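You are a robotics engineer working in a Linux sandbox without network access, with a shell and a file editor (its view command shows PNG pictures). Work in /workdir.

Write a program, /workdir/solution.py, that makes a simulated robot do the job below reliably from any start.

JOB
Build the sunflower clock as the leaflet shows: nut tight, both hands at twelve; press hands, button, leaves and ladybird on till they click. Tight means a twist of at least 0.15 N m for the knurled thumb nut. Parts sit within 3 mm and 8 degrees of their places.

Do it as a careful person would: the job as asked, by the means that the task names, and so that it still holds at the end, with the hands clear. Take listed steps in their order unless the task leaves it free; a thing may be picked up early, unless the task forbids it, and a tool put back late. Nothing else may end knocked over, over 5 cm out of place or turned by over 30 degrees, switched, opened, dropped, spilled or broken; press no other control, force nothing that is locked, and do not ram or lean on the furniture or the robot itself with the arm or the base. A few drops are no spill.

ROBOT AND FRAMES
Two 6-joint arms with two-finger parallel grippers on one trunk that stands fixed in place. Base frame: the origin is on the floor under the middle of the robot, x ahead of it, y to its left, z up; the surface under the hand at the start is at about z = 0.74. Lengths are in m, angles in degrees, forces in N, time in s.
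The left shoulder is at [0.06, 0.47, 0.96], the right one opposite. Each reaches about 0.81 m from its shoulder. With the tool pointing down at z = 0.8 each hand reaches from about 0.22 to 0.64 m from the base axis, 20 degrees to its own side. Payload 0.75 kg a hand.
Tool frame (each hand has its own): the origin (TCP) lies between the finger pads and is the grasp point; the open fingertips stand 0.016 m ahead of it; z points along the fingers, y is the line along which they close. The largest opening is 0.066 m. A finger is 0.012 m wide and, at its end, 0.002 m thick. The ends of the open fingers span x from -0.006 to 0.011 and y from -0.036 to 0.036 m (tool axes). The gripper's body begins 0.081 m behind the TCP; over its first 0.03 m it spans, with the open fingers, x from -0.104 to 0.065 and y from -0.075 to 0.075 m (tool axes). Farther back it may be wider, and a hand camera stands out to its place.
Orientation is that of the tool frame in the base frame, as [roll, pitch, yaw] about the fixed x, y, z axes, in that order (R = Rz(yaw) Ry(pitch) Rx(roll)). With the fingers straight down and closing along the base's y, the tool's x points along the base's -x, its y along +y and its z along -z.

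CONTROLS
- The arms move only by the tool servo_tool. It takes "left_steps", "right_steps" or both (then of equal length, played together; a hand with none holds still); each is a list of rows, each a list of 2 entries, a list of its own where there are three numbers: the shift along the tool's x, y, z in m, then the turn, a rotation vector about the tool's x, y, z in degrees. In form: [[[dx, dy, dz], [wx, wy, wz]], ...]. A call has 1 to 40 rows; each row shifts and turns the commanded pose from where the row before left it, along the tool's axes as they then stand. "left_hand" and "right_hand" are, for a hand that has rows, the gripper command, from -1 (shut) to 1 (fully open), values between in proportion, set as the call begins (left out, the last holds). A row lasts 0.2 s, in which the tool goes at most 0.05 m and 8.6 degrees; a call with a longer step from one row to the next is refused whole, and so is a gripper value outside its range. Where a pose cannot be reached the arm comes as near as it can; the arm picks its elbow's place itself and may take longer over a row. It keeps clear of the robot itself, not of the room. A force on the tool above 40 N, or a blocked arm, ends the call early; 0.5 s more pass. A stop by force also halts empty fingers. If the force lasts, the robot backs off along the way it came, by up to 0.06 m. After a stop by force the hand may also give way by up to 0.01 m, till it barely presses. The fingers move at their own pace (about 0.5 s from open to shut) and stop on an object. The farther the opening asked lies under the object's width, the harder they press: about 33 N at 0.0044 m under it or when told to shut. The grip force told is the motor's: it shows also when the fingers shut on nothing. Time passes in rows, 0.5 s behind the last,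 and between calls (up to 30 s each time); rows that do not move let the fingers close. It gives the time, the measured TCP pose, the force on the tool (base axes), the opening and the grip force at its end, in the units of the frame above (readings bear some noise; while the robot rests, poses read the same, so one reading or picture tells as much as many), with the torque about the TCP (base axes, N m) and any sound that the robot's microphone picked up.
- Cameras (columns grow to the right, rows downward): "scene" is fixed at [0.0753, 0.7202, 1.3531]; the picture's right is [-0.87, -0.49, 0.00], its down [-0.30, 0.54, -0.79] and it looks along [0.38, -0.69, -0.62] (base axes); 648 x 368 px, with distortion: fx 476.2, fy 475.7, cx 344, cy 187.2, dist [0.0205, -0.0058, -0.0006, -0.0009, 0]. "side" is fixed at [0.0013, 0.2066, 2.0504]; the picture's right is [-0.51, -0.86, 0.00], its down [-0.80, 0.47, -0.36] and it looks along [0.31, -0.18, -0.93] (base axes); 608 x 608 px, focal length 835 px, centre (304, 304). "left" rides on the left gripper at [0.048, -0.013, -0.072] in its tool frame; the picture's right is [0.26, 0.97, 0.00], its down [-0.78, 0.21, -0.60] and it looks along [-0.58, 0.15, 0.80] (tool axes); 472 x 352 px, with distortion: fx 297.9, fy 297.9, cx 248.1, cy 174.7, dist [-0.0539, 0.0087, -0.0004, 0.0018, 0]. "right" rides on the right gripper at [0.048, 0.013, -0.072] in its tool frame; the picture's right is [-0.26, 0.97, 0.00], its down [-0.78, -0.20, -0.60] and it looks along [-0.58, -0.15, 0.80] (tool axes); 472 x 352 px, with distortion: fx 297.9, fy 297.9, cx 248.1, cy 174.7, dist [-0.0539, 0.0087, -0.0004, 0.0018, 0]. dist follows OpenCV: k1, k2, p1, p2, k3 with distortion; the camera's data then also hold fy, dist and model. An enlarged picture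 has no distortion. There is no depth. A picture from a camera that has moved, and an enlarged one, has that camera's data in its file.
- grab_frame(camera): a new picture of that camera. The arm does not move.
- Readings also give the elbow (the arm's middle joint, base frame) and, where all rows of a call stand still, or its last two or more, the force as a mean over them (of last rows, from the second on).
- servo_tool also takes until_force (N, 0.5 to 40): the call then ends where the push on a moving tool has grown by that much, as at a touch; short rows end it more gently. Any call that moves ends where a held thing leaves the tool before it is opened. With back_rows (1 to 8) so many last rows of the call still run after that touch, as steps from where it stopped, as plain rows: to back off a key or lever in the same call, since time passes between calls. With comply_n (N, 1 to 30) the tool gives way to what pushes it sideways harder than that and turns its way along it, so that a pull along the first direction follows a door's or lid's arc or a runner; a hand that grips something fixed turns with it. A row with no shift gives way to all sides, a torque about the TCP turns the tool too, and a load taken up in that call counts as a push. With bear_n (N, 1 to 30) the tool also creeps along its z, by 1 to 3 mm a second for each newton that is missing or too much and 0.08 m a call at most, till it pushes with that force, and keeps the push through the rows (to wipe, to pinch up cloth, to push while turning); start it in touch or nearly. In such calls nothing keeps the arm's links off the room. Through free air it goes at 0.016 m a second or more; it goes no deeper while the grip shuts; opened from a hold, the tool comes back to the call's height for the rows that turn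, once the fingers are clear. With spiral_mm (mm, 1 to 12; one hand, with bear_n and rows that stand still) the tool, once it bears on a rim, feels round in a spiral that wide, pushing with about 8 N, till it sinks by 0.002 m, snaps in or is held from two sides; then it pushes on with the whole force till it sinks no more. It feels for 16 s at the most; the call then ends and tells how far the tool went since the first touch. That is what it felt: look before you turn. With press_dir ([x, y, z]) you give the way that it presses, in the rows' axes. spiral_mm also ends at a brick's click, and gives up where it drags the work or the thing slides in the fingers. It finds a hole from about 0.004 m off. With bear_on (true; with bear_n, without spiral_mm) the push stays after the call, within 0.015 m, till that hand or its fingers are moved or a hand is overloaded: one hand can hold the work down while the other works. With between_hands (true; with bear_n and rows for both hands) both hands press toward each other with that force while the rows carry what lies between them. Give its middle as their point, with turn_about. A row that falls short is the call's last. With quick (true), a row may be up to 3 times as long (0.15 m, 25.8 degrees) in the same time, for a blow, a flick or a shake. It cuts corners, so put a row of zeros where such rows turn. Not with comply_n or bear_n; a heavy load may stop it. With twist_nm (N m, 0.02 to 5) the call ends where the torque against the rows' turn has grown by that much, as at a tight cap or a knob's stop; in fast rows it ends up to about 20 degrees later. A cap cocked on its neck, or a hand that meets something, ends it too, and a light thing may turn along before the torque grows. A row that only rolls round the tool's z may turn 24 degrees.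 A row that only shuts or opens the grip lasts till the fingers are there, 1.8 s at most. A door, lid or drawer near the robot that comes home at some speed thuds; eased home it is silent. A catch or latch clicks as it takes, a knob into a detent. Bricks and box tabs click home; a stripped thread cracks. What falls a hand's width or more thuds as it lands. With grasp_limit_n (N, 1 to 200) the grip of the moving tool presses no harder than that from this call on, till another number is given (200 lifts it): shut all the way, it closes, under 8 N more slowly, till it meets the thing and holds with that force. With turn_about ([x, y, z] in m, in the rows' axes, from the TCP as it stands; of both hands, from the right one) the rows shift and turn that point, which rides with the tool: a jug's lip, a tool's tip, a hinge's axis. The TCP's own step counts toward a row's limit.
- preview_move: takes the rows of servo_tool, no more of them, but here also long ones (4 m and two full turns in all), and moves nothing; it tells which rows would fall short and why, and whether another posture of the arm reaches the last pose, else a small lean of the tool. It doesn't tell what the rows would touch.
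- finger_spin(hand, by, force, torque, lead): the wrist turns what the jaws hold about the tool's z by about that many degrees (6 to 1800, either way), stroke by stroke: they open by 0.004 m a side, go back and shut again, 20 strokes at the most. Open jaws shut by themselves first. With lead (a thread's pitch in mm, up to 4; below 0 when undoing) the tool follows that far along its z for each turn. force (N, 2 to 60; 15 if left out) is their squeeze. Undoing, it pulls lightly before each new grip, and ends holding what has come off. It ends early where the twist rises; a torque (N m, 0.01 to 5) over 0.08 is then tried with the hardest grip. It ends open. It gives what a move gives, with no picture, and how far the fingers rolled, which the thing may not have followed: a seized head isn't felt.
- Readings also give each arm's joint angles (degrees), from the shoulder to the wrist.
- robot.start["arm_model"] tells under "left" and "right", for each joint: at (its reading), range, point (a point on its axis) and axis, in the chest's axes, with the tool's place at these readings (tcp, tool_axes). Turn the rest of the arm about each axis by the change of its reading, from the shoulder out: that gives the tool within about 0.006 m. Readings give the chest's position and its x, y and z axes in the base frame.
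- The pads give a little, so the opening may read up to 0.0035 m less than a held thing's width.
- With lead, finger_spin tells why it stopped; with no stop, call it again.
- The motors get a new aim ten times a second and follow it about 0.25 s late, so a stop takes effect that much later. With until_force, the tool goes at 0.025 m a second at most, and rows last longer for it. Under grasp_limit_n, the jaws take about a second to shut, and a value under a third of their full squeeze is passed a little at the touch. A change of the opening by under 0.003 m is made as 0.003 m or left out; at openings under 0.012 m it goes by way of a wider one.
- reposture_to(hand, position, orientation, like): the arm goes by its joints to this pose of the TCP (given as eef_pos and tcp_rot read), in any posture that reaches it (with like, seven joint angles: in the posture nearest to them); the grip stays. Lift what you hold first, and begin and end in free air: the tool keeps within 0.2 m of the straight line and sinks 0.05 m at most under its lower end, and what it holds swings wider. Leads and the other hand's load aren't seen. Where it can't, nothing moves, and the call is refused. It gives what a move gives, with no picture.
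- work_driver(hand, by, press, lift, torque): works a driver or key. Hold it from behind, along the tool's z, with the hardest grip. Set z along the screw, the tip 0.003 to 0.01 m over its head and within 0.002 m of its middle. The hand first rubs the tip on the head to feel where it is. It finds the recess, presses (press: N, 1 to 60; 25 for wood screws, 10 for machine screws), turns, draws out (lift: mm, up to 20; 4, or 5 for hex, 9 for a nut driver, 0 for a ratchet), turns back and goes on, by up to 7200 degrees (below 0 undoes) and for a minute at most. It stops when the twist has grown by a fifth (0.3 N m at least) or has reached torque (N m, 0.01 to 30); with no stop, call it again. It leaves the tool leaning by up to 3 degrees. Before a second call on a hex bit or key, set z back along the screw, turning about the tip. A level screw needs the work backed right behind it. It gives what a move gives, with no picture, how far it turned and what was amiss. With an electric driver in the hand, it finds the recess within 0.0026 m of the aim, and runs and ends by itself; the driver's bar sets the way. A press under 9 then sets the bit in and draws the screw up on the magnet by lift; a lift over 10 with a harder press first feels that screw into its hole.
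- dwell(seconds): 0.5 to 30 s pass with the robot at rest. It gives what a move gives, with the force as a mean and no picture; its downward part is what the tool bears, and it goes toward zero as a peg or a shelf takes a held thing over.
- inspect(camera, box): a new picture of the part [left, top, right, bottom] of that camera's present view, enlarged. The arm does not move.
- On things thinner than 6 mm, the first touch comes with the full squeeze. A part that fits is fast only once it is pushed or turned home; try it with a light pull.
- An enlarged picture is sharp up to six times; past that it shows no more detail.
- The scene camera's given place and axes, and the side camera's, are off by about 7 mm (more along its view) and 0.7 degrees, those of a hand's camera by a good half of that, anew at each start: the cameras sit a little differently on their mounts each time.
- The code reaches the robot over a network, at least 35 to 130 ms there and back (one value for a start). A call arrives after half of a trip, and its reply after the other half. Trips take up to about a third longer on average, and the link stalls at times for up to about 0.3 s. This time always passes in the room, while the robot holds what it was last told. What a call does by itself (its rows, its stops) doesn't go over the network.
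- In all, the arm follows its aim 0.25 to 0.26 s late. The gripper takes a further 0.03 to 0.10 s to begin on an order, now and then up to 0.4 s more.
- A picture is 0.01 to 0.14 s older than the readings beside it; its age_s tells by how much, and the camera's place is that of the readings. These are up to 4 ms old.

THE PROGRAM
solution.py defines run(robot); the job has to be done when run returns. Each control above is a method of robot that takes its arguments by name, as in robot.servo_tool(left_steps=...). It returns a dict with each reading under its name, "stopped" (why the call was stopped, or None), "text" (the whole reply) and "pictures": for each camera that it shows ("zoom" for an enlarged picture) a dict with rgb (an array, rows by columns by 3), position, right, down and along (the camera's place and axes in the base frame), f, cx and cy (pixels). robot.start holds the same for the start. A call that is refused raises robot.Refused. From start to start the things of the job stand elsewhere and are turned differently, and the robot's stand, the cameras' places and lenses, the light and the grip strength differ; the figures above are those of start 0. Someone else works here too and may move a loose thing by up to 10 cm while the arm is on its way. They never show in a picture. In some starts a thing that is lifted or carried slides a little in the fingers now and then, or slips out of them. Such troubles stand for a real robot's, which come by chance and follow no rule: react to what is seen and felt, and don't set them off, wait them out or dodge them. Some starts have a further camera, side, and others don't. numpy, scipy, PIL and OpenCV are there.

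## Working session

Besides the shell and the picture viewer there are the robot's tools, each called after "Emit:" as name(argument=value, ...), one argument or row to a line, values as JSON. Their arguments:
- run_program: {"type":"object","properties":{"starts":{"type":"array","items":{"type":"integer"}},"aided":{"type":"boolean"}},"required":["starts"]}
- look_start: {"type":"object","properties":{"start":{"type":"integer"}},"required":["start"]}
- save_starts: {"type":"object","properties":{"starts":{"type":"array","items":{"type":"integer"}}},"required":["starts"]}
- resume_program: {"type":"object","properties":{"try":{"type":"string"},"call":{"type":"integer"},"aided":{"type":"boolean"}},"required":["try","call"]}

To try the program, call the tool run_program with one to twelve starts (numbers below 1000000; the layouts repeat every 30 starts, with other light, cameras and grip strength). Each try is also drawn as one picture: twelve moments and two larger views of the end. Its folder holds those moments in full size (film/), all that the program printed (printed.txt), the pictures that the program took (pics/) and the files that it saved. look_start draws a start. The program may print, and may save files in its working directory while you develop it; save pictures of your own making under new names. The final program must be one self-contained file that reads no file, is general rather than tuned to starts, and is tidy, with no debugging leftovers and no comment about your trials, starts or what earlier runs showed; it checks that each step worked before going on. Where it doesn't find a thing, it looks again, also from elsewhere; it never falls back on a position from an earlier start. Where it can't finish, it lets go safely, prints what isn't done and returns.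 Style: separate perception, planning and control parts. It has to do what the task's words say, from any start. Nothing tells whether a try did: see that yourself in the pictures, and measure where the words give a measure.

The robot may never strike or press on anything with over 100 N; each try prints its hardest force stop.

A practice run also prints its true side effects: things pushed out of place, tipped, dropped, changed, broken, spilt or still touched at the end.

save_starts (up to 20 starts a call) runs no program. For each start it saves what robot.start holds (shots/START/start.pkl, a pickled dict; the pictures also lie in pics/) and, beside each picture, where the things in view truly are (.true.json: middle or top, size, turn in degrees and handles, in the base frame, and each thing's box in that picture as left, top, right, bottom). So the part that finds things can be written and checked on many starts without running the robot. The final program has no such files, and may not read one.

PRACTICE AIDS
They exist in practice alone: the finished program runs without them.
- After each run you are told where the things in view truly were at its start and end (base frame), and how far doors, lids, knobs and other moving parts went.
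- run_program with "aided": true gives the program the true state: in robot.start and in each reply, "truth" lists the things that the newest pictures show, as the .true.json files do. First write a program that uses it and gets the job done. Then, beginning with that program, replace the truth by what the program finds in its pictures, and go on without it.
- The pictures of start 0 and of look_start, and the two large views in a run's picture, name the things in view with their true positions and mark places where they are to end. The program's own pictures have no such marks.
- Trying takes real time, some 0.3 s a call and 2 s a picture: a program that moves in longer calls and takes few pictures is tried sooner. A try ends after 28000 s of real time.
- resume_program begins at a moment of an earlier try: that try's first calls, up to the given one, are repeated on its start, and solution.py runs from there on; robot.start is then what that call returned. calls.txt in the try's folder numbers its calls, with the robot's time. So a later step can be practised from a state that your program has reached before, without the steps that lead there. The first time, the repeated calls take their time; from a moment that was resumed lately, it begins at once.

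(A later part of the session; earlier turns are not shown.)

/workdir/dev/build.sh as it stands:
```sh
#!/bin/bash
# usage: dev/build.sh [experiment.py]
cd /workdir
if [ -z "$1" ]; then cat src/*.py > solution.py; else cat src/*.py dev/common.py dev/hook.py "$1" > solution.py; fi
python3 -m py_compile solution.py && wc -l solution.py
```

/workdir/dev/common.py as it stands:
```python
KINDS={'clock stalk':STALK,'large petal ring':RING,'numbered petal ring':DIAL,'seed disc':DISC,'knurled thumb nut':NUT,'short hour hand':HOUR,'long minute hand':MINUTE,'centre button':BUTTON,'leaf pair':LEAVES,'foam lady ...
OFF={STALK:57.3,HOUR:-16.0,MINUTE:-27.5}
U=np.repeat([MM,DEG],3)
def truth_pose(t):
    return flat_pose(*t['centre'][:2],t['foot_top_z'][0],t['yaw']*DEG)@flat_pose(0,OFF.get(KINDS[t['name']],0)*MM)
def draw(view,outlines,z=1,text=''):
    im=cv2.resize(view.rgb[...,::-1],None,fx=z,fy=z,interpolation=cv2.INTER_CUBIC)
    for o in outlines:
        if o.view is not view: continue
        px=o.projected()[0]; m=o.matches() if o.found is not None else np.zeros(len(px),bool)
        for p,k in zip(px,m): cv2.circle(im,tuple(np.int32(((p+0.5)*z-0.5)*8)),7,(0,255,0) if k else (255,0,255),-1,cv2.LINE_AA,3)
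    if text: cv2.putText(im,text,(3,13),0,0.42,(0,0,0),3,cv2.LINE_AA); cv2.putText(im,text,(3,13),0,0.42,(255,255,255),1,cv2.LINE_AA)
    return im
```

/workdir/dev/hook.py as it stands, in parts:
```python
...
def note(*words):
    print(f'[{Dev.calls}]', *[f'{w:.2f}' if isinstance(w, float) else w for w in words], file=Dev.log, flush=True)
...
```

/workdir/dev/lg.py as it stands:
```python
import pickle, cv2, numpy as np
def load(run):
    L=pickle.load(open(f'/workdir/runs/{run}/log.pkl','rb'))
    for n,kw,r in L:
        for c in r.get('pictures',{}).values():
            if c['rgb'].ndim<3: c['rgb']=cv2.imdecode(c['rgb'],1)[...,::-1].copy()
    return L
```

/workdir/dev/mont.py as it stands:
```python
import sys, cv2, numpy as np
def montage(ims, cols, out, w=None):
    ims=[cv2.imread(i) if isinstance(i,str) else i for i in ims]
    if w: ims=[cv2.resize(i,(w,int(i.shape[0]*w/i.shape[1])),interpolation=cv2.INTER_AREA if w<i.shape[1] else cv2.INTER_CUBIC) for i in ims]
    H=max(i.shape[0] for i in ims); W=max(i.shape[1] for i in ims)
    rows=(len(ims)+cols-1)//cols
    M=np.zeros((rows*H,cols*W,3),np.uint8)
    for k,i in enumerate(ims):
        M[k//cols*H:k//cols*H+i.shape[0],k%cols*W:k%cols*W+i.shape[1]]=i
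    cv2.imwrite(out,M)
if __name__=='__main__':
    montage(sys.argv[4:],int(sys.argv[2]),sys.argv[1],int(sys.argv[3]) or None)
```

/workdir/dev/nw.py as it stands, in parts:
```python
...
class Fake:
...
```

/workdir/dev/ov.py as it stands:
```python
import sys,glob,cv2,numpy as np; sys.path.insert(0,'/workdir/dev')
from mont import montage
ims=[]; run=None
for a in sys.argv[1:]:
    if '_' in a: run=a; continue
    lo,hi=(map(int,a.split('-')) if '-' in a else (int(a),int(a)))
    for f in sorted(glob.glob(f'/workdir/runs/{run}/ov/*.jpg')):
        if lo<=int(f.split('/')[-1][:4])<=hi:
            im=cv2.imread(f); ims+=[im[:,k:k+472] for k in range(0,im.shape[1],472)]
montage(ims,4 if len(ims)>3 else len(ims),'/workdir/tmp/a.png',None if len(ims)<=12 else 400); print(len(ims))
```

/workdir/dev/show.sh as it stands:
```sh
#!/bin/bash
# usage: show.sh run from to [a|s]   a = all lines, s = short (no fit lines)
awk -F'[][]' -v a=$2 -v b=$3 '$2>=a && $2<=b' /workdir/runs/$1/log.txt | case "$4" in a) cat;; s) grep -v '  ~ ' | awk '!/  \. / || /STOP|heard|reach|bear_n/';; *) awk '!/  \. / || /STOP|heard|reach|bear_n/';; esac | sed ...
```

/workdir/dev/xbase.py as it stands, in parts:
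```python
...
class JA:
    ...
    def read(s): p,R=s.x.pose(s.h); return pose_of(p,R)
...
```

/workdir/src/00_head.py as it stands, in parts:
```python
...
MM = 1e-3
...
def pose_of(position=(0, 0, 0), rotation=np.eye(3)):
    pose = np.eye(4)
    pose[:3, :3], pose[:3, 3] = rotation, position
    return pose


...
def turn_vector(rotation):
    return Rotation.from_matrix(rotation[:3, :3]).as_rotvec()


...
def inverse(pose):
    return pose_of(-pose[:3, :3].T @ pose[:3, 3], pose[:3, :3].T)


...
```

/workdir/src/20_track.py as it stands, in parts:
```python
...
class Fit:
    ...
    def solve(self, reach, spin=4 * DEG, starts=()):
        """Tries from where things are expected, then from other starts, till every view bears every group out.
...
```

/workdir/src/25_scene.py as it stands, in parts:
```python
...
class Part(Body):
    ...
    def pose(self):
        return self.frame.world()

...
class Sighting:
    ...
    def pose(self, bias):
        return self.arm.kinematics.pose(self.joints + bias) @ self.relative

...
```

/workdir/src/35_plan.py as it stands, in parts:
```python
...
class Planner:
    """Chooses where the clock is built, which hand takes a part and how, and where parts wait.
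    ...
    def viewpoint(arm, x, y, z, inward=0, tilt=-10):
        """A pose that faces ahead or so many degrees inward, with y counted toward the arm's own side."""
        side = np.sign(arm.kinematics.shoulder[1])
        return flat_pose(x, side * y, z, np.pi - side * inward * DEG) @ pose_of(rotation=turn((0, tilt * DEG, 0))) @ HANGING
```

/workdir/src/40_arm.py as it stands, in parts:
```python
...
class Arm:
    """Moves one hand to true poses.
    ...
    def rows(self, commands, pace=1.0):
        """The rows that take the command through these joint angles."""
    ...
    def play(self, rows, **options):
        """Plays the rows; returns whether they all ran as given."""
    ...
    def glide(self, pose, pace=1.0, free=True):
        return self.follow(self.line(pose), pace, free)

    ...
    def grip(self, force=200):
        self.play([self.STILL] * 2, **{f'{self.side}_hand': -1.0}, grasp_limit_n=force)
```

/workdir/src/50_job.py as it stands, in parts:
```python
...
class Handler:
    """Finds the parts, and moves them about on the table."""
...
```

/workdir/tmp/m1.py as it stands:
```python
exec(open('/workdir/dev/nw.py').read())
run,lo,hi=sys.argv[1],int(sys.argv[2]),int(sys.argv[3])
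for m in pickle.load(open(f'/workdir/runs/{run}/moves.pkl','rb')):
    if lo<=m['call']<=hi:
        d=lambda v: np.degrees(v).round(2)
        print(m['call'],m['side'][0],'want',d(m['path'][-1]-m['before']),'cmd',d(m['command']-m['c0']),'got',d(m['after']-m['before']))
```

```bash
cd /workdir; cat > tmp/m2.py <<'E'
exec(open('/workdir/dev/nw.py').read())
run,lo,hi=sys.argv[1],int(sys.argv[2]),int(sys.argv[3])
f=Fake(int(run.split('start')[1])%30); K={s[0]:Arm(f,s).kinematics for s in ('left','right')}
print(np.degrees(K['r'].limits).round(0))
for m in pickle.load(open(f'/workdir/runs/{run}/moves.pkl','rb')):
    if lo<=m['call']<=hi and m['side'][0]==sys.argv[4]:
        d=lambda v: np.degrees(v).round(1); k=K[m['side'][0]]
        a,b=k.pose(m['after']),k.pose(m['command']-m['lead'])
        print(m['call'],'cmd',d(m['command']),'at',d(m['after']),'pos',(a[:3,3]*1e3).round(0),'off',((a-b)[:3,3]*1e3).round(0),d(turn_vector(a@inverse(b))))
E
python3 tmp/m2.py 024_start9 668 712 r; python3 tmp/m2.py 024_start19 696 750 r
```

```text
[[-175. -104.   29. -175. -105. -175.]
 [ 175.   70.  178.  175.  126.  175.]]
668 cmd [ 60.1  54.4  70.6  -1.5  62.5 134.1] at [ 60.3  39.6  71.1  -0.5  62.9 132.9] pos [329.  -1. 849.] off [-1. -1.  0.] [-0.3  0.4  0.1]
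669 cmd [ 60.1  54.4  70.5  -1.5  62.4 133.8] at [ 60.3  39.6  70.9  -0.7  62.9 133.1] pos [330.  -1. 850.] off [-1. -0.  1.] [-0.2  0.3 -0.1]
670 cmd [ 60.1  56.4  70.3  -1.4  62.9 133.9] at [ 60.4  40.7  70.5  -0.8  62.9 133.1] pos [329.  -1. 841.] off [ 1.  4. 11.] [ 1.  -0.7  0.1]
682 cmd [ 61.3  40.6 115.3  -0.   31.8 137.6] at [ 61.4  24.8 115.4   0.2  31.7 137. ] pos [ 251. -118.  779.] off [4. 5. 9.] [ 1.1 -0.8 -0.1]
683 cmd [ 61.2  40.9 114.9  -0.3  30.7 137.7] at [ 61.4  26.1 115.4   0.2  30.5 136.9] pos [ 251. -118.  771.] off [0. 0. 0.] [0. 0. 0.]
685 cmd [ 61.2  32.9 113.5  -0.5  39.1 137.8] at [ 61.3  19.7 114.8   0.5  38.3 136.5] pos [ 249. -122.  814.] off [ -3.  -5. -12.] [-1.2  0.9 -0. ]
687 cmd [ 61.   25.3 110.   -1.1  50.4 138.5] at [ 60.9  11.9 111.3  -0.   49.9 136.7] pos [ 252. -124.  879.] off [ -0.  -4. -10.] [-1.1  0.8  0.1]
690 cmd [ -5.6  -1.9 107.3  -4.6  96.5  -5.3] at [-15.3  -4.3 107.3   5.3  96.5 -18.9] pos [ 318. -521. 1008.] off [ 15. -15. -50.] [13.4  8.8  1.1]
695 cmd [-15.1   9.8 106.9   4.   96.5 -17.3] at [-20.8   8.3 106.9  12.1  98.2 -29.1] pos [ 323. -525.  958.] off [  5.  -3. -51.] [14.5  8.2  1.6]
697 cmd [ -4.9  -2.4 108.5  -5.1  95.7  -4.4] at [-15.2  -4.7 107.9   4.8  95.8 -18.6] pos [ 317. -522. 1007.] off [ 14. -16. -47.] [12.9  8.5  1.1]
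702 cmd [-14.5   8.7 108.    3.1  95.7 -16.5] at [-20.6   7.1 108.   11.5  97.  -28.8] pos [ 321. -525.  957.] off [  4.  -3. -50.] [14.1  8.   1.7]
704 cmd [ -4.4  -2.9 108.9  -5.5  95.8  -3.9] at [-14.8  -5.5 108.1   4.3  95.8 -18. ] pos [ 316. -522. 1010.] off [ 13. -17. -44.] [12.1  8.1  1. ]
709 cmd [-13.8   7.8 108.3   2.4  95.9 -15.6] at [-19.9   6.4 107.6  10.9  97.6 -27.6] pos [ 320. -524.  962.] off [  5.  -2. -47.] [13.5  8.2  1.8]
710 cmd [ -4.   -3.3 109.1  -5.9  95.8  -3.4] at [-14.6  -5.8 108.2   3.8  95.9 -17.6] pos [ 314. -522. 1011.] off [ 13. -17. -43.] [11.6  8.   1. ]
[[-175. -104.   29. -175. -105. -175.]
 [ 175.   70.  178.  175.  126.  175.]]
699 cmd [ 57.5  43.6  61.9  -1.7  72.9 138.7] at [ 57.5  45.7  62.6  -1.1  72.  137.6] pos [353. -16. 833.] off [-1.  2.  7.] [ 0.8 -0.3 -0. ]
702 cmd [ 57.1  37.7  70.3  -0.8  66.2 140.3] at [ 57.2  41.9  69.8  -0.5  66.1 138.9] pos [349. -24. 833.] off [-1.  1. -7.] [-0.7  0.5  0.3]
705 cmd [ 57.4  35.9  73.7  -1.4  64.5 142. ] at [ 57.3  39.9  73.5  -0.7  63.9 140.3] pos [345. -32. 833.] off [-0.  1. -7.] [-0.3  0.6  0.2]
708 cmd [ 57.2  34.3  76.6  -1.2  63.1 143.3] at [ 57.2  38.3  76.5  -0.7  62.4 141.4] pos [341. -38. 834.] off [-0.  2. -6.] [-0.2  0.3  0.6]
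721 cmd [ 57.3  31.5  74.6  -1.3  62.9 143.6] at [ 57.2  35.6  81.6  -0.8  54.8 142.2] pos [343. -36. 835.] off [ -7. -10. -39.] [-0.2  0.3  0.2]
725 cmd [ 58.7  34.3  66.5  -3.1  76.5 -32.2] at [ 58.4  35.9  75.9  -2.9  67.7 -32.7] pos [333. -45. 858.] off [ -7. -13. -29.] [ 0.5 -0.1 -0.3]
730 cmd [ 58.5  30.4  72.3  -3.1  72.9 -32.3] at [ 58.4  34.2  80.   -2.9  65.1 -33.2] pos [327. -54. 852.] off [ -7. -11. -39.] [-1.   0.6  0.1]
732 cmd [ -5.5 -19.4 107.8  -3.4  97.9  -4.5] at [ -6.3 -16.6 114.6  -4.7  89.6  -5.9] pos [ 299. -513. 1026.] off [  2.  -6. -26.] [-1.1 -0.8  0.5]
```

```bash
cd /workdir; cat > tmp/m3.py <<'E'
import pickle,sys,numpy as np
np.set_printoptions(precision=1,suppress=True,linewidth=200)
for run in sys.argv[2:]:
    last={'l':np.zeros(6),'r':np.zeros(6)}
    for m in pickle.load(open(f'/workdir/runs/{run}/moves.pkl','rb')):
        s=m['side'][0]; l=np.degrees(m['lead'])
        if np.abs(l-last[s]).max()>float(sys.argv[1]): print(run[4:],m['call'],s,l); last[s]=l
E
python3 tmp/m3.py 1.5 024_start9 024_start19 024_start2 | head -70
```

```text
start9 57 l [-0.1 -1.5 -0.   0.2 -0.2 -0.1]
start9 117 r [ 0.  -1.6 -0.1 -0.1 -0.3  0.1]
start9 583 r [-0.1 -0.  -0.5 -0.   0.3  0.8]
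start9 587 r [-0.1  1.5 -0.5 -0.   0.3  0.8]
start9 592 r [-0.1  3.  -0.5 -0.   0.3  0.8]
start9 597 r [-0.1  4.8 -0.5 -0.   0.3  0.8]
start9 602 r [-0.1  6.4 -0.5 -0.   0.3  0.8]
start9 608 r [-0.1  8.1 -0.5 -0.   0.3  0.8]
start9 613 r [-0.1  9.7 -0.5 -0.   0.3  0.8]
start9 619 r [-0.1 11.2 -0.5 -0.   0.3  0.8]
start9 625 r [-0.1 13.  -0.5 -0.   0.3  0.8]
start9 638 l [ 0.4 -0.9 -0.2  1.  -0.2 -1.7]
start9 642 r [-0.2 14.6 -0.8 -0.4  0.4  0.7]
start9 704 r [ 1.  13.3  0.1 -1.9  0.1  2.4]
start19 107 r [ 0.  -1.5 -0.3  0.1 -0.1 -0. ]
start19 169 l [-0.1 -1.5 -0.3 -0.1  0.1 -0.1]
start19 560 r [ 0.2 -0.9  0.6 -0.7 -0.5  1.6]
start19 632 r [ 0.4 -2.5 -0.1 -0.3  0.3  1.5]
start19 730 r [ 0.1 -2.8 -1.7 -0.2  1.9  1.1]
start19 779 r [ 0.7 -1.5 -3.3  0.1  3.5  2.1]
start19 804 r [ 0.5 -1.9 -4.9  0.6  5.1  1.7]
start19 849 r [ 0.4 -0.9 -6.5  0.2  6.7  2.8]
start19 865 r [ 0.7 -2.7 -6.  -0.5  6.6  3.4]
start19 869 r [ 0.7 -4.3 -4.5 -1.9  6.5  4.7]
start19 880 r [ 0.7 -6.  -3.8 -2.6  6.1  5.3]
start19 901 r [ 0.3 -5.2 -4.8 -1.4  7.8  4.1]
start19 905 r [ 0.2 -3.7 -6.4 -0.4  8.   2.5]
start19 909 r [ 0.1 -3.4 -7.9 -0.4  8.2  1.6]
start19 985 r [ 0.  -4.6 -9.7  0.4  9.1  0.8]
start19 990 r [  0.1  -5.  -11.2   0.4   9.3   1. ]
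start19 1064 r [ -0.3  -5.  -12.9   0.6  11.1   0.9]
start19 1109 r [  0.2  -3.4 -14.5   1.4  12.7   2.4]
start19 1136 r [ -0.2  -2.5 -16.1   2.1  14.3   1.6]
start19 1147 r [  0.2  -1.5 -17.7   1.9  15.8   2.4]
start19 1197 r [ -0.1  -1.2 -19.3   2.4  16.    2.3]
start19 1210 r [ -0.1  -0.4 -20.9   1.7  17.6   2.9]
start2 57 l [ 0.  -1.7 -0.1  0.  -0.2  0.1]
start2 195 r [ 0.  -1.5 -0.4  0.   0.  -0.2]
start2 960 r [-0.1 -1.1  1.1 -0.6 -0.6  1.1]
start2 1021 r [ 0.  -2.6  0.2  0.   0.4  1.1]
start2 1126 l [ 0.2 -1.8 -1.7 -0.2  0.4  0.1]
start2 1136 l [ 0.4 -3.1 -1.3  1.4  0.3 -1.3]
start2 1143 l [ 0.5 -3.4 -1.   3.   0.  -1.5]
start2 1164 l [ 0.2 -4.  -1.3  1.4  0.1 -0.3]
start2 1204 l [ 0.3 -5.5 -1.6  2.1  0.5 -0.6]
```

```bash
cd /workdir; W=110 dev/show.sh 024_start9 569 600 a | sed 's/ corr.*//' | head -42; python3 tmp/m1.py 024_start9 578 584; python3 tmp/m1.py 024_start2 1120 1145;  W=150 dev/show.sh 024_start2 1108 1130 a | grep -v '~' | sed 's/ corr.*//'
```

```text
[569] truth stalk [330.89 4.17 740.] -167.00 tilt 0 mine [329.93 6.52 739.98] -167.00
[569] truth hour hand [0.61 0.45 69.] 0.0 tilt 0 age 0 mine [-0.03 -0.11 69.28] 0.0 0.2
[569] >> step minute hand
[569] >> place_stalk minute hand
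[569] >> take minute hand right tilt 0 cost 2.9
[570] . servo_ l 16 t 753.00 F [0.5, -0.1, -1.4] M [-0.03, -0.15, -0.01] gap 65.60 
[571] . servo_ r 15 t 756.60 F [0.4, 1.0, 2.1] M [-0.09, 0.1, -0.04] gap 26.00 
[572] . servo_ r 2 {'right_hand': 0.09} t 757.60 F [-0.1, -1.6, 1.2] [-0.4, -0.97, 0.8] M [0.08, -0.05, 0.01] 
[573] ~ sight_minute 0.99 tries 1
[574] . servo_ r 5 t 759.40 F [-1.7, -2.7, 1.3] M [-0.15, 0.09, 0.01] gap 36.00 
[575] . servo_ r 2 t 760.30 F [2.0, 4.5, -3.2] M [0.01, 0.01, 0.02] gap 36.00 
[576] . servo_ r 4 t 761.70 F [1.6, 3.6, -2.6] M [-0.05, 0.01, 0.01] gap 36.00 
[576] settled [0.7 -0.4 -1.7] 0.2
[577] ~ sight_minute 0.94 tries 1
[578] . servo_ r 4 t 763.00 F [0.5, -0.3, 1.4] M [-0.09, 0.09, -0.03] gap 36.00 right hand out of reach, appro
[579] . servo_ r 8 t 765.20 F [0.5, 0.4, 1.4] M [-0.1, 0.04, -0.03] gap 36.00 
[580] . servo_ r 2 t 766.10 F [-0.7, 0.5, 2.6] M [-0.06, 0.11, -0.06] gap 36.00 
[581] . servo_ r 2 t 767.10 F [0.3, 0.1, 1.7] M [-0.12, 0.06, -0.02] gap 36.00 
[582] . servo_ r 2 t 768.10 F [-0.1, 0.2, 1.4] M [-0.09, 0.08, -0.05] gap 36.00 
[583] . servo_ r 2 t 769.00 F [-0.4, -0.6, 2.7] M [-0.07, 0.11, -0.02] gap 36.00 
[584] . servo_ r 2 t 770.00 F [0.3, -0.3, 2.1] M [-0.09, 0.03, -0.05] gap 36.00 
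[585] . servo_ r 2 t 771.00 F [0.1, -1.0, 0.9] M [-0.03, 0.07, -0.06] gap 36.00 
[586] . servo_ r 2 t 772.00 F [-0.8, -0.2, 1.4] M [-0.07, 0.03, -0.02] gap 36.00 
[587] . servo_ r 2 t 772.90 F [0.8, 0.0, 1.6] M [-0.02, 0.05, -0.05] gap 36.00 
[588] . servo_ r 2 t 773.90 F [-0.3, -0.1, 0.7] M [-0.05, 0.06, -0.03] gap 36.00 
[589] . servo_ r 2 t 774.90 F [-0.5, 0.2, 0.7] M [-0.05, 0.06, -0.01] gap 36.00 
[589] settled [0.9 -0.8 6.5] 0.2
[590] ~ sight_minute 0.95 tries 1
[591] . servo_ r 2 t 776.00 F [-1.0, -0.4, 0.6] M [-0.06, 0.06, 0.0] gap 36.00 
[592] . servo_ r 2 t 776.90 F [-0.6, 0.0, 1.2] M [-0.04, 0.07, 0.0] gap 36.00 
[593] . servo_ r 2 t 777.90 F [0.2, 0.6, 1.4] M [-0.01, 0.03, 0.0] gap 36.00 
[594] . servo_ r 2 t 778.90 F [-1.0, -0.4, 0.5] M [-0.04, 0.05, -0.03] gap 36.00 
[595] . servo_ r 2 t 779.80 F [-1.1, -0.8, 1.5] M [-0.04, 0.03, 0.01] gap 36.00 
[596] . servo_ r 2 t 780.80 F [-0.1, -0.3, 0.9] M [-0.02, -0.01, -0.04] gap 36.00 
[597] . servo_ r 2 t 781.80 F [-0.2, -0.4, 1.2] M [-0.05, 0.02, -0.04] gap 36.00 
[598] . servo_ r 2 t 782.70 F [-0.4, -0.5, 0.8] M [-0.04, 0.0, -0.03] gap 36.00 
[599] . servo_ r 2 t 783.70 F [-1.5, -0.7, 1.5] M [-0.02, 0.03, 0.02] gap 36.00 
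[600] . servo_ r 1 t 784.50 F [-0.5, 0.0, 0.7] M [-0.03, 0.07, 0.0] gap 36.00 
578 r want [ 0.36  2.22  0.72 -0.54 -3.29  0.82] cmd [-0.04  2.33  0.13 -0.08 -1.82  0.16] got [ 0.05  1.06  0.45 -0.24 -1.91  0.46]
579 r want [0.   1.28 0.   0.   0.   0.  ] cmd [0.   2.27 0.   0.   0.   0.  ] got [ 0.03  0.16  0.1  -0.1  -0.19  0.11]
580 r want [0.   1.07 0.   0.   0.   0.  ] cmd [ 0.03  0.47  0.1  -0.1  -0.19  0.11] got [ 0.01 -0.    0.03 -0.   -0.03  0.01]
581 r want [0.   1.06 0.   0.   0.   0.  ] cmd [ 0.01  0.5   0.03 -0.   -0.03  0.01] got [ 0.01  0.01  0.03 -0.   -0.05  0.01]
582 r want [0.   1.03 0.   0.   0.   0.  ] cmd [ 0.01  0.5   0.03 -0.   -0.05  0.01] got [ 0.    0.01  0.   -0.   -0.02  0.  ]
583 r want [0.   1.01 0.   0.   0.   0.  ] cmd [ 0.    0.4   0.   -0.   -0.02  0.  ] got [ 0.01 -0.    0.03 -0.   -0.03  0.01]
584 r want [0. 1. 0. 0. 0. 0.] cmd [ 0.01  0.38  0.03 -0.   -0.03  0.01] got [ 0.01 -0.01  0.01 -0.   -0.01  0.01]
1126 l want [ 0.01 -1.86 -2.46  0.    4.31  0.01] cmd [-0.01 -2.68 -2.76 -0.05  4.39  0.  ] got [ 0.01  0.2  -1.71 -0.    4.28 -0.05]
1130 r want [-48.74 -13.33 -23.08 -17.68  59.43  38.19] cmd [-49.29 -12.66 -24.04 -18.45  59.9   38.47] got [-45.34 -13.54 -23.42 -20.39  59.35  41.86]
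1131 l want [-35.56 -26.29  52.21   0.07 -26.19 -36.18] cmd [-35.63 -22.86  53.37   0.19 -26.58 -36.44] got [-35.85 -24.62  51.82  -2.35 -26.   -35.16]
1134 l want [-0.19  4.68  1.87  3.45 -8.14 -2.25] cmd [-0.2   6.02  1.72  0.92 -8.16 -1.16] got [-0.34  6.04  1.51  0.28 -8.1  -0.56]
1135 l want [ 0.15 -1.36  0.36  3.17 -0.04 -1.69] cmd [ 0.23 -1.79  0.14  0.44  0.25 -0.4 ] got [-0.03 -0.22  0.1   0.64  0.23 -0.72]
1136 l want [ 0.17 -1.14  0.25  2.53 -0.27 -0.97] cmd [ 0.09 -0.52  0.1   0.4  -0.27 -0.39] got [ 0.12 -0.95  0.27  0.52 -0.41 -0.57]
1137 l want [ 0.05 -0.19 -0.02  2.01  0.14 -0.4 ] cmd [ 0.03 -0.1  -0.5   0.4   0.58 -0.16] got [ 0.01 -0.07  0.07  0.5   0.39 -0.17]
1138 l want [ 0.04 -0.12 -0.09  1.51 -0.26 -0.23] cmd [ 0.02 -0.06 -0.49  0.4  -0.58 -0.09] got [ 0.22  0.03 -0.6   0.11 -0.15  0.05]
1139 l want [0.   0.   0.   0.94 0.8  0.  ] cmd [-0.    0.88  0.19 -0.06  1.32  0.54] got [ 0.18 -0.01 -0.05  0.09  0.82  0.71]
1141 l want [-0.34  2.8   0.63  1.32 -3.93 -1.04] cmd [-0.11  3.61  1.03  0.59 -4.38 -0.42] got [-0.55  3.2   0.26  0.75 -3.55 -0.95]
1142 l want [ 0.   -0.21  0.    0.    0.    0.  ] cmd [-0.04 -1.54 -0.66 -0.71  0.46  0.43] got [-0.02 -0.02 -0.09 -0.37  0.11  0.27]
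1143 l want [0.   0.   0.   1.58 0.08 0.  ] cmd [-0.02  0.88 -0.09  1.58  0.48  0.27] got [-0.12  0.01  0.02  1.02  0.07  0.67]
1144 l want [ 0.   -0.17  0.    0.    0.    0.  ] cmd [-0.12 -0.95  0.02 -0.71 -0.29  0.67] got [-0.03 -0.13 -0.01 -0.6   0.11  0.54]
1145 l want [ 0.    0.    0.    1.55 -0.02  0.  ] cmd [-0.03  0.81 -0.01  1.32  0.1   0.54] got [-0.02  0.01 -0.01  1.14 -0.2   0.37]
[1108] . servo_ l 2 t 1299.20 F [3.9, -8.5, -1.5] M [0.12, 0.0, -0.02] gap 13.70 
[1109] . servo_ l 1 t 1300.00 F [3.7, -6.1, -2.4] M [-0.06, -0.09, 0.0] gap 13.70 
[1110] . servo_ l 1 t 1300.70 F [1.8, -4.2, 0.2] M [0.06, 0.09, 0.02] gap 13.70 
[1111] . servo_ l 5 t 1302.30 F [0.1, -1.8, -2.5] M [-0.09, -0.01, 0.01] gap 13.70 
[1112] . servo_ l 1 t 1303.10 F [-0.5, 1.0, -0.2] M [0.08, 0.11, 0.01] gap 13.70 
[1112] settled [0.6 0.8 -2.7] 0.6
[1114] at [-0.1 -0.9 8.5 -0.6 0.2 0.] h 97.5
[1115] . servo_ l 1 t 1304.60 F [0.4, -1.1, -0.2] M [0.07, 0.04, -0.03] gap 13.70 
[1116] . servo_ l 1 t 1305.30 F [2.9, -4.2, -0.7] M [0.0, -0.09, -0.01] gap 13.70 
[1117] . servo_ l 1 t 1306.10 F [-0.9, 1.7, -0.8] M [-0.09, 0.01, 0.03] gap 13.70 
[1118] . servo_ l 1 t 1306.90 F [-0.2, -0.7, -1.0] M [0.07, 0.06, 0.04] gap 13.70 
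[1118] settled [-0.4 0.2 0.7] 0.5
[1119] . servo_ l 8 t 1309.10 F [-2.6, 5.7, 1.3] M [-0.09, -0.03, 0.0] gap 13.70 
[1121] at [0.4 0.1 0.9 -0. -0.1 0.2] h 89.9
[1121] gate 94 end
[1121] >> lower
[1122] . servo_ l 15 {'bear_n': 20, 'press_dir': [0.04212838428841293, 0.009736943308785106, 0.9990647582475569]} t 1313.30 F [-1.2, 2.8, 19.7] [-1.37
[1124] at [-0.4 -0.3 -0.4 -0.6 1.6 0.2] h 88.6
[1124] >> release
[1125] . servo_ l 2 {'left_hand': -0.3} t 1316.70 F [1.7, -2.5, 0.9] [1.79, -2.82, 0.83] M [0.06, 0.05, 0.01] gap 23.70 
[1126] . servo_ l 2 t 1317.70 F [-1.3, 1.8, -1.7] M [-0.08, -0.04, 0.02] gap 23.70 
[1128] on post [-0.1 -0.1 88.8] yaw -89.8 tilt 0.6
[1129] truth stalk [339.99 -2.99 740.] -174.00 tilt 0 mine [338.8 1.43 740.01] -173.67
[1129] truth button [-0.01 0.01 89.] -115.0 tilt 0 age 0 mine [-0.08 -0.1 88.76] -89.8 0.6
[1129] >> step leaves
[1129] >> place_stalk leaves
[1129] >> take leaves left tilt 0 cost 2.0
[1130] . servo_ r 15 t 1322.40 F [-0.4, 0.3, -2.8] M [0.0, -0.16, 0.03] gap 65.90 
```

```bash
cd /workdir; W=200 dev/show.sh 024_start12 672 697 a | sed 's/ corr.*//; s/press_dir[^}]*//' | grep -v FAILED;  python3 tmp/m2.py 024_start12 672 697 r | tail -n +3; python3 dev/ov.py 024_start12 685-698
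```

```text
[672] . servo_ r 3 t 901.70 F [-0.2, -1.4, 0.2] M [0.08, -0.05, 0.0] gap 16.70 
[674] ~ watch_hour+stalk 0.75 0.79 0.74 0.72 tries 2
[674] at [0.8 1. 11.6 -0.1 -0.5 1.2] h 80.6
[674] gate 88 end
[675] . servo_ r 1 t 903.70 F [4.0, 7.3, -2.4] M [-0.08, 0.0, 0.01] gap 16.70 
[676] . servo_ r 5 t 905.40 F [4.0, 6.7, -1.2] M [-0.08, 0.11, 0.01] gap 16.70 
[677] . servo_ r 1 t 906.20 F [0.3, -0.5, -0.7] M [0.08, -0.02, 0.0] gap 16.70 
[678] . servo_ r 1 t 907.00 F [-1.6, -2.5, -0.4] M [0.07, -0.01, -0.03] gap 16.70 
[679] . servo_ r 1 t 908.00 F [0.9, 1.5, -0.1] M [-0.04, 0.01, -0.01] gap 16.70 
[680] . servo_ r 1 t 908.90 F [3.5, 4.8, -0.2] M [-0.09, 0.0, -0.03] gap 16.70 
[680] settled [0.4 -0.2 -0.2] 1.6
[681] . servo_ r 9 t 911.30 F [-0.6, -1.2, 1.2] M [-0.09, 0.01, -0.01] gap 16.70 
[683] ~ watch_hour+stalk 0.77 0.76 0.74 0.69 tries 1
[683] at [0.1 0.6 1.9 -0.1 -0.2 1.9] h 70.9
[683] gate 78 end
[683] >> lower
[684] . servo_ r 2 t 913.00 F [-0.8, -0.6, 11.1] M [-0.05, 0.09, 0.02] gap 16.70 
[686] ~ watch_hour+stalk 0.80 0.76 0.71 0.69 tries 1
[686] at [-0.3 -0.1 1.4 -0.1 0.1 0.1] h 70.4
[687] . servo_ r 15 {'bear_n': 20, '} t 917.30 F [-1.4, -2.3, 20.2] [-1.24, -2.17, 18.81] M [-0.11, 0.17, 0.01] gap 16.70 h
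[689] ~ watch_hour+stalk 0.86 0.80 0.74 0.73 tries 2
[689] at [0. 0. 0.2 -0.2 0.4 0.2] h 69.2
[689] >> release
[690] . servo_ r 2 {'right_hand': -0.21} t 920.30 F [0.7, 1.1, 10.0] [0.49, 0.94, 10.96] M [-0.12, 0.17, 0.03] gap 25.80 
[691] . servo_ r 2 t 921.60 F [-0.6, -0.8, -3.6] M [0.06, -0.07, 0.01] gap 25.80 
[693] ~ watch_hour+stalk 0.79 0.70 tries 6
[693] on post [0. 0.4 69.2] yaw -0.1 tilt 0.1
[694] truth stalk [301.93 10.75 743.] -169.00 tilt 1 mine [304.6 14.56 740.01] -167.60
[694] truth hour hand [-0.71 0.24 71.] 1.0 tilt 1 age 0 mine [0.01 0.38 69.22] -0.1 0.1
[694] >> step minute hand
[694] >> place_stalk minute hand
[694] >> take minute hand right tilt 0 cost 3.2
[695] . servo_ l 15 t 931.50 F [1.0, -0.3, -2.2] M [-0.01, -0.12, -0.01] gap 66.10 
[696] . servo_ r 34 t 939.00 F [-0.1, 0.7, 4.6] M [-0.06, 0.13, -0.04] gap 26.20 
[697] . servo_ r 2 {'right_hand': 0.09} t 940.20 F [0.8, 1.3, 6.5] [0.51, 1.03, 5.36] M [-0.05, 0.09, -0.03] gap 36.10 
672 cmd [ 63.5  46.1  61.7  -0.1  71.2 140.4] at [ 63.7  45.3  62.1  -0.2  70.9 139.9] pos [303.  20. 839.] off [-0.  2.  8.] [ 0.8 -0.5 -0. ]
675 cmd [ 63.5  45.   62.3  -0.1  70.1 140.4] at [ 63.7  45.3  63.1  -0.2  69.4 139.8] pos [303.  20. 834.] off [-2. -2. -5.] [-0.5  0.2  0. ]
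676 cmd [ 63.6  43.7  62.9  -0.2  69.8 140.5] at [ 63.6  44.8  63.   -0.2  69.8 139.7] pos [304.  20. 839.] off [ -1.  -3. -10.] [-1.3  0.5  0.1]
677 cmd [ 63.6  44.7  62.8  -0.5  69.8 140.4] at [ 63.6  44.7  63.2  -0.3  69.6 139.7] pos [304.  20. 840.] off [-1. -1.  0.] [-0.1  0.3 -0.1]
678 cmd [ 63.6  44.6  63.   -0.5  69.7 140.4] at [ 63.7  44.7  63.1  -0.3  69.7 139.8] pos [304.  20. 840.] off [-1. -0. -0.] [-0.2  0.3 -0.1]
679 cmd [ 63.6  44.7  62.9  -0.6  69.6 140.4] at [ 63.7  44.7  63.2  -0.6  69.6 139.8] pos [305.  20. 840.] off [-1. -1.  0.] [-0.2  0.1 -0. ]
680 cmd [ 63.7  44.6  63.   -0.2  69.5 140.5] at [ 63.7  44.8  63.1  -0.6  69.5 139.8] pos [305.  20. 839.] off [ 0. -1. -0.] [-0.3 -0.1  0.1]
681 cmd [ 63.7  46.6  62.9  -0.4  69.7 140.4] at [ 63.7  45.7  63.2  -0.6  69.3 139.9] pos [304.  19. 829.] off [1. 2. 8.] [ 0.9 -0.4 -0.1]
684 cmd [ 63.8  46.8  63.8  -0.7  68.6 142.7] at [ 63.8  45.8  63.2  -0.8  69.  142. ] pos [304.  20. 829.] off [ 2.  4. 14.] [ 1.2 -0.6  0. ]
691 cmd [ 63.7  43.7  62.   -0.6  71.  142.5] at [ 63.7  47.1  63.7  -0.8  70.  141.9] pos [300.  11. 815.] off [ -4.  -9. -33.] [-3.1  1.5 -0.1]
696 cmd [ 65.2  28.4  96.5  -0.8  54.  -20.2] at [ 65.   29.8  97.3  -0.5  53.4 -21.1] pos [247. -73. 810.] off [-0. -1. -4.] [-0.4  0.4 -0.3]
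9
```

View /workdir/tmp/a.png

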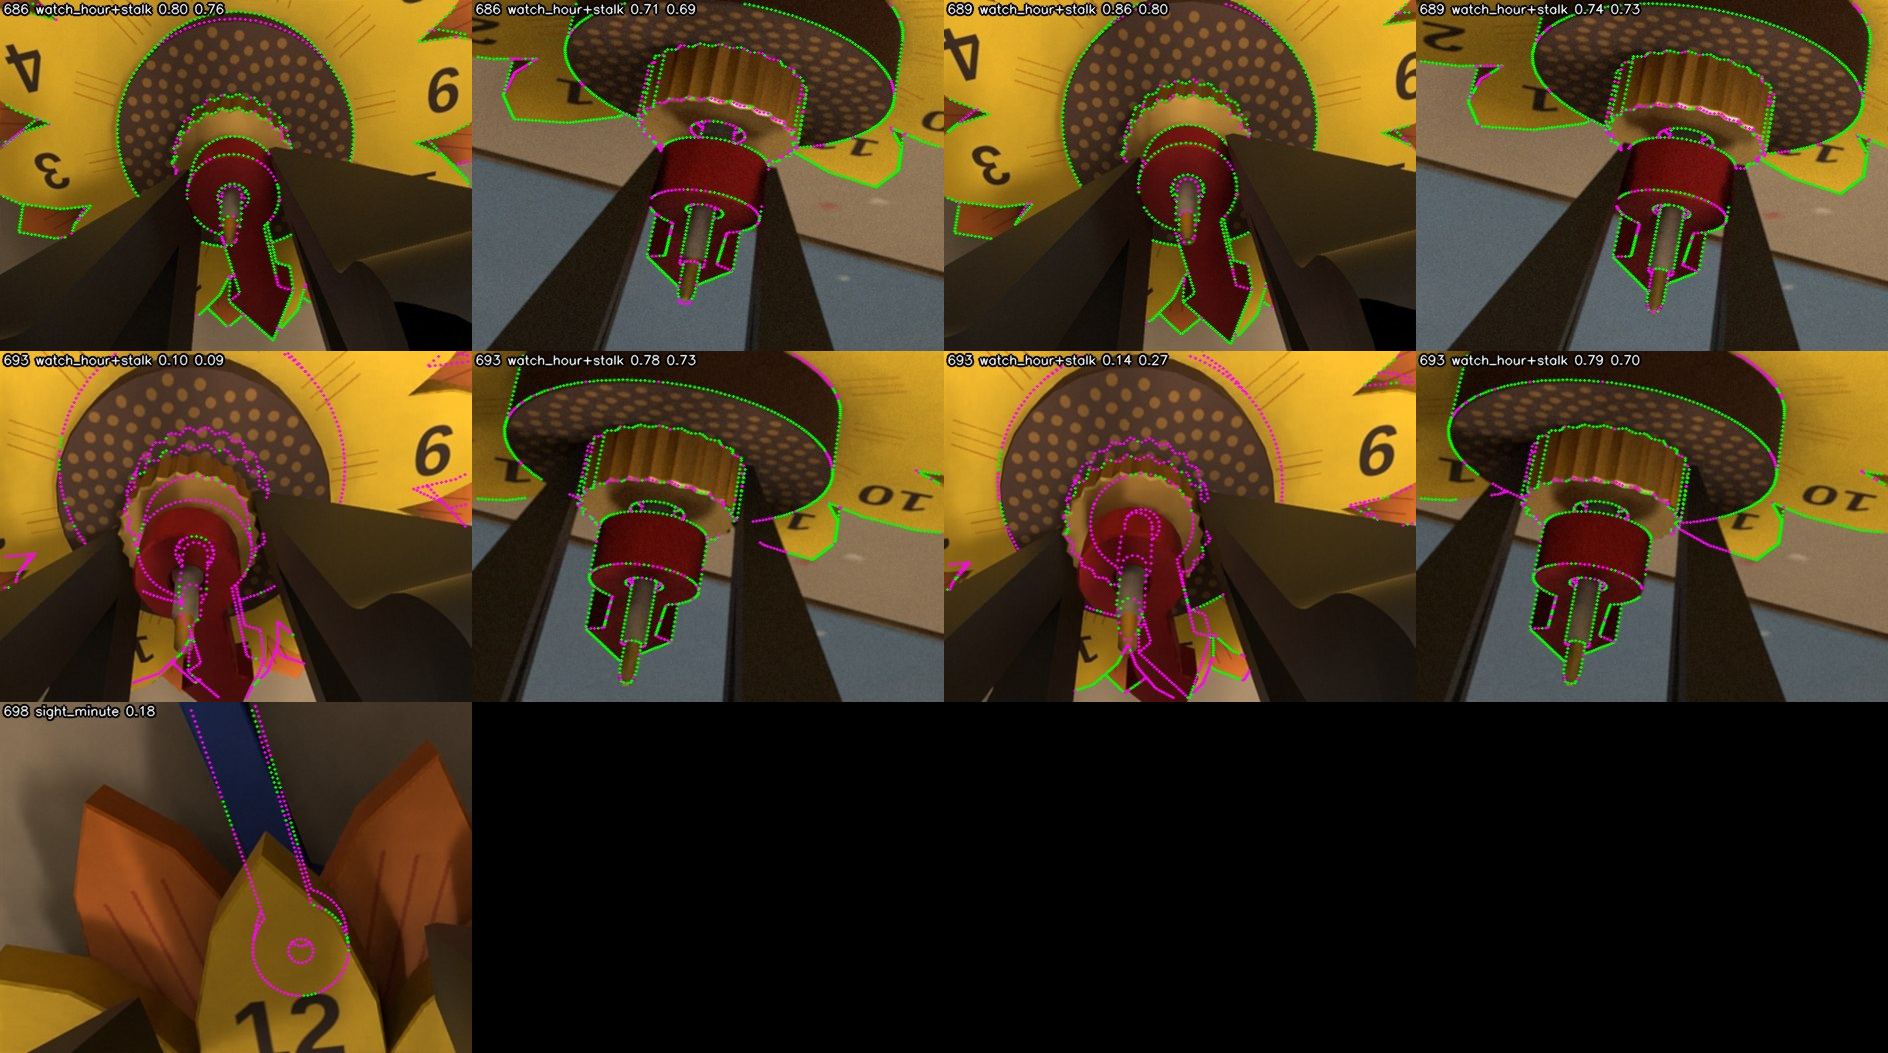

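```bash
cd /workdir; cat > dev/x1.py <<'E'
def experiment(robot):
    h = Handler(robot); arm = h.arms[0]; K = arm.kinematics
    def state(label):
        note(label, 'cmd-joints', np.degrees(arm.command - arm.joints).round(2), 'pos', (K.pose(arm.joints)[:3, 3] / MM).round(1), 'F', arm.reply['left_contact_force'])
    def preview(label, rows=None):
        r = robot.robot.preview_move(left_steps=rows or [arm.STILL]); note(label, 'PREVIEW', r['text'], {k: v for k, v in r.items() if k not in ('text', 'pictures')}, 'mine', (K.pose(arm.command)[:3, 3] / MM).round(1))
    def repost(command):
        p = K.pose(command); like = np.array(arm.reply['left_joint angles']); like[K.real] = np.degrees(command)
        r = robot.robot.reposture_to(hand='left', position=p[:3, 3].tolist(), orientation=Rotation.from_matrix(p[:3, :3]).as_euler('xyz', degrees=True).tolist(), like=like.tolist())
        note('REPOST', r['text'].replace('\n', ' | ')[:700]); arm.note(r); arm.command = command
    preview('start'); preview('far', [[[0, 0, 0.5], [0, 0, 0]], [[0.9, 0, 0], [0, 0, 0]]])
    arm.grip(); arm.glide(Planner.viewpoint(arm, 0.25, 0.45, 0.84, 0, 0)); state('above')
    repost(arm.command); state('reposted same')
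    arm.play([arm.STILL] * 3); state('still')
    repost(arm.command + np.radians([0, -3, 0, 0, 0, 0])); state('reposted up')
    arm.play([arm.STILL] * 3); state('still')
    arm.play(arm.rows([arm.command + np.radians([0, 3, 0, 0, 0, 0])])); state('rows down')
    arm.play(arm.rows([arm.command + np.radians([0, -3, 0, 0, 0, 0])])); state('rows up')
    for force in (20, 20, 30):
        arm.glide(Planner.viewpoint(arm, 0.25, 0.45, 0.80, 0, 0)); arm.glide(Planner.viewpoint(arm, 0.25, 0.45, 0.748, 0, 0), 0.3, free=False); state('touch')
        before = arm.command.copy()
        arm.play([arm.STILL] * 15, bear_n=force); state('bearing'); note(arm.reply['text'][-300:])
        preview('after bear')
        arm.play([arm.STILL] * 3); state('still')
        arm.play([arm.STILL] * 3); state('still')
        arm.play([[[0, 0, -0.04], [0, 0, 0]]] * 3); arm.command = K.solve(K.pose(arm.command) @ pose_of((0, 0, -0.12)), arm.command); state('lifted')
        repost(arm.joints - arm.SAG); state('reposted')
E
dev/build.sh dev/x1.py
```

```text
2368 solution.py
```

Emit:
run_program(
  starts=[0],
  aided=true,
)

```text
start 0: the program ran to its end; ended at 42 s after 34 calls; force stops 6, the hardest at 52 N; side effects: none; picture: runs/025_start0/film.png
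truly, at the start (base frame, m): clock stalk middle [0.336, 0.065, 0.787], turned -93.0 degrees; large petal ring middle [0.523, 0.279, 0.745], turned -100.0 degrees; numbered petal ring middle [0.485, -0.177, 0.745], turned 172.0 degrees; seed disc middle [0.336, 0.168, 0.746], turned -102.0 degrees; knurled thumb nut middle [0.376, -0.042, 0.745], turned 170.0 degrees; short hour hand middle [0.286, -0.139, 0.745], turned 30.0 degrees; long minute hand middle [0.371, -0.207, 0.745], turned -9.0 degrees; centre button middle [0.248, -0.061, 0.747], turned 34.0 degrees; leaf pair middle [0.318, 0.29, 0.746], turned -66.0 degrees; foam ladybird middle [0.263, 0.183, 0.749], turned -142.0 degrees; spire middle [0.282, 0.435, 0.758], turned -90.0 degrees
truly, at the end (base frame, m): clock stalk middle [0.336, 0.065, 0.787], turned -93.0 degrees; large petal ring middle [0.523, 0.279, 0.745], turned -100.0 degrees; numbered petal ring middle [0.485, -0.177, 0.745], turned 172.0 degrees; seed disc middle [0.336, 0.168, 0.746], turned -102.0 degrees; knurled thumb nut middle [0.376, -0.042, 0.745], turned 170.0 degrees; short hour hand middle [0.286, -0.139, 0.745], turned 30.0 degrees; long minute hand middle [0.371, -0.207, 0.745], turned -9.0 degrees; centre button middle [0.248, -0.061, 0.747], turned 34.0 degrees; leaf pair middle [0.318, 0.29, 0.746], turned -66.0 degrees; foam ladybird middle [0.263, 0.183, 0.749], turned -142.0 degrees; spire middle [0.282, 0.435, 0.758], turned -90.0 degrees; onion dome middle [0.332, 0.505, 0.77], turned -90.0 degrees; pavilion roof middle [0.482, 0.495, 0.763], turned -86.0 degrees
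calls 24 real 20 cpu 1
```

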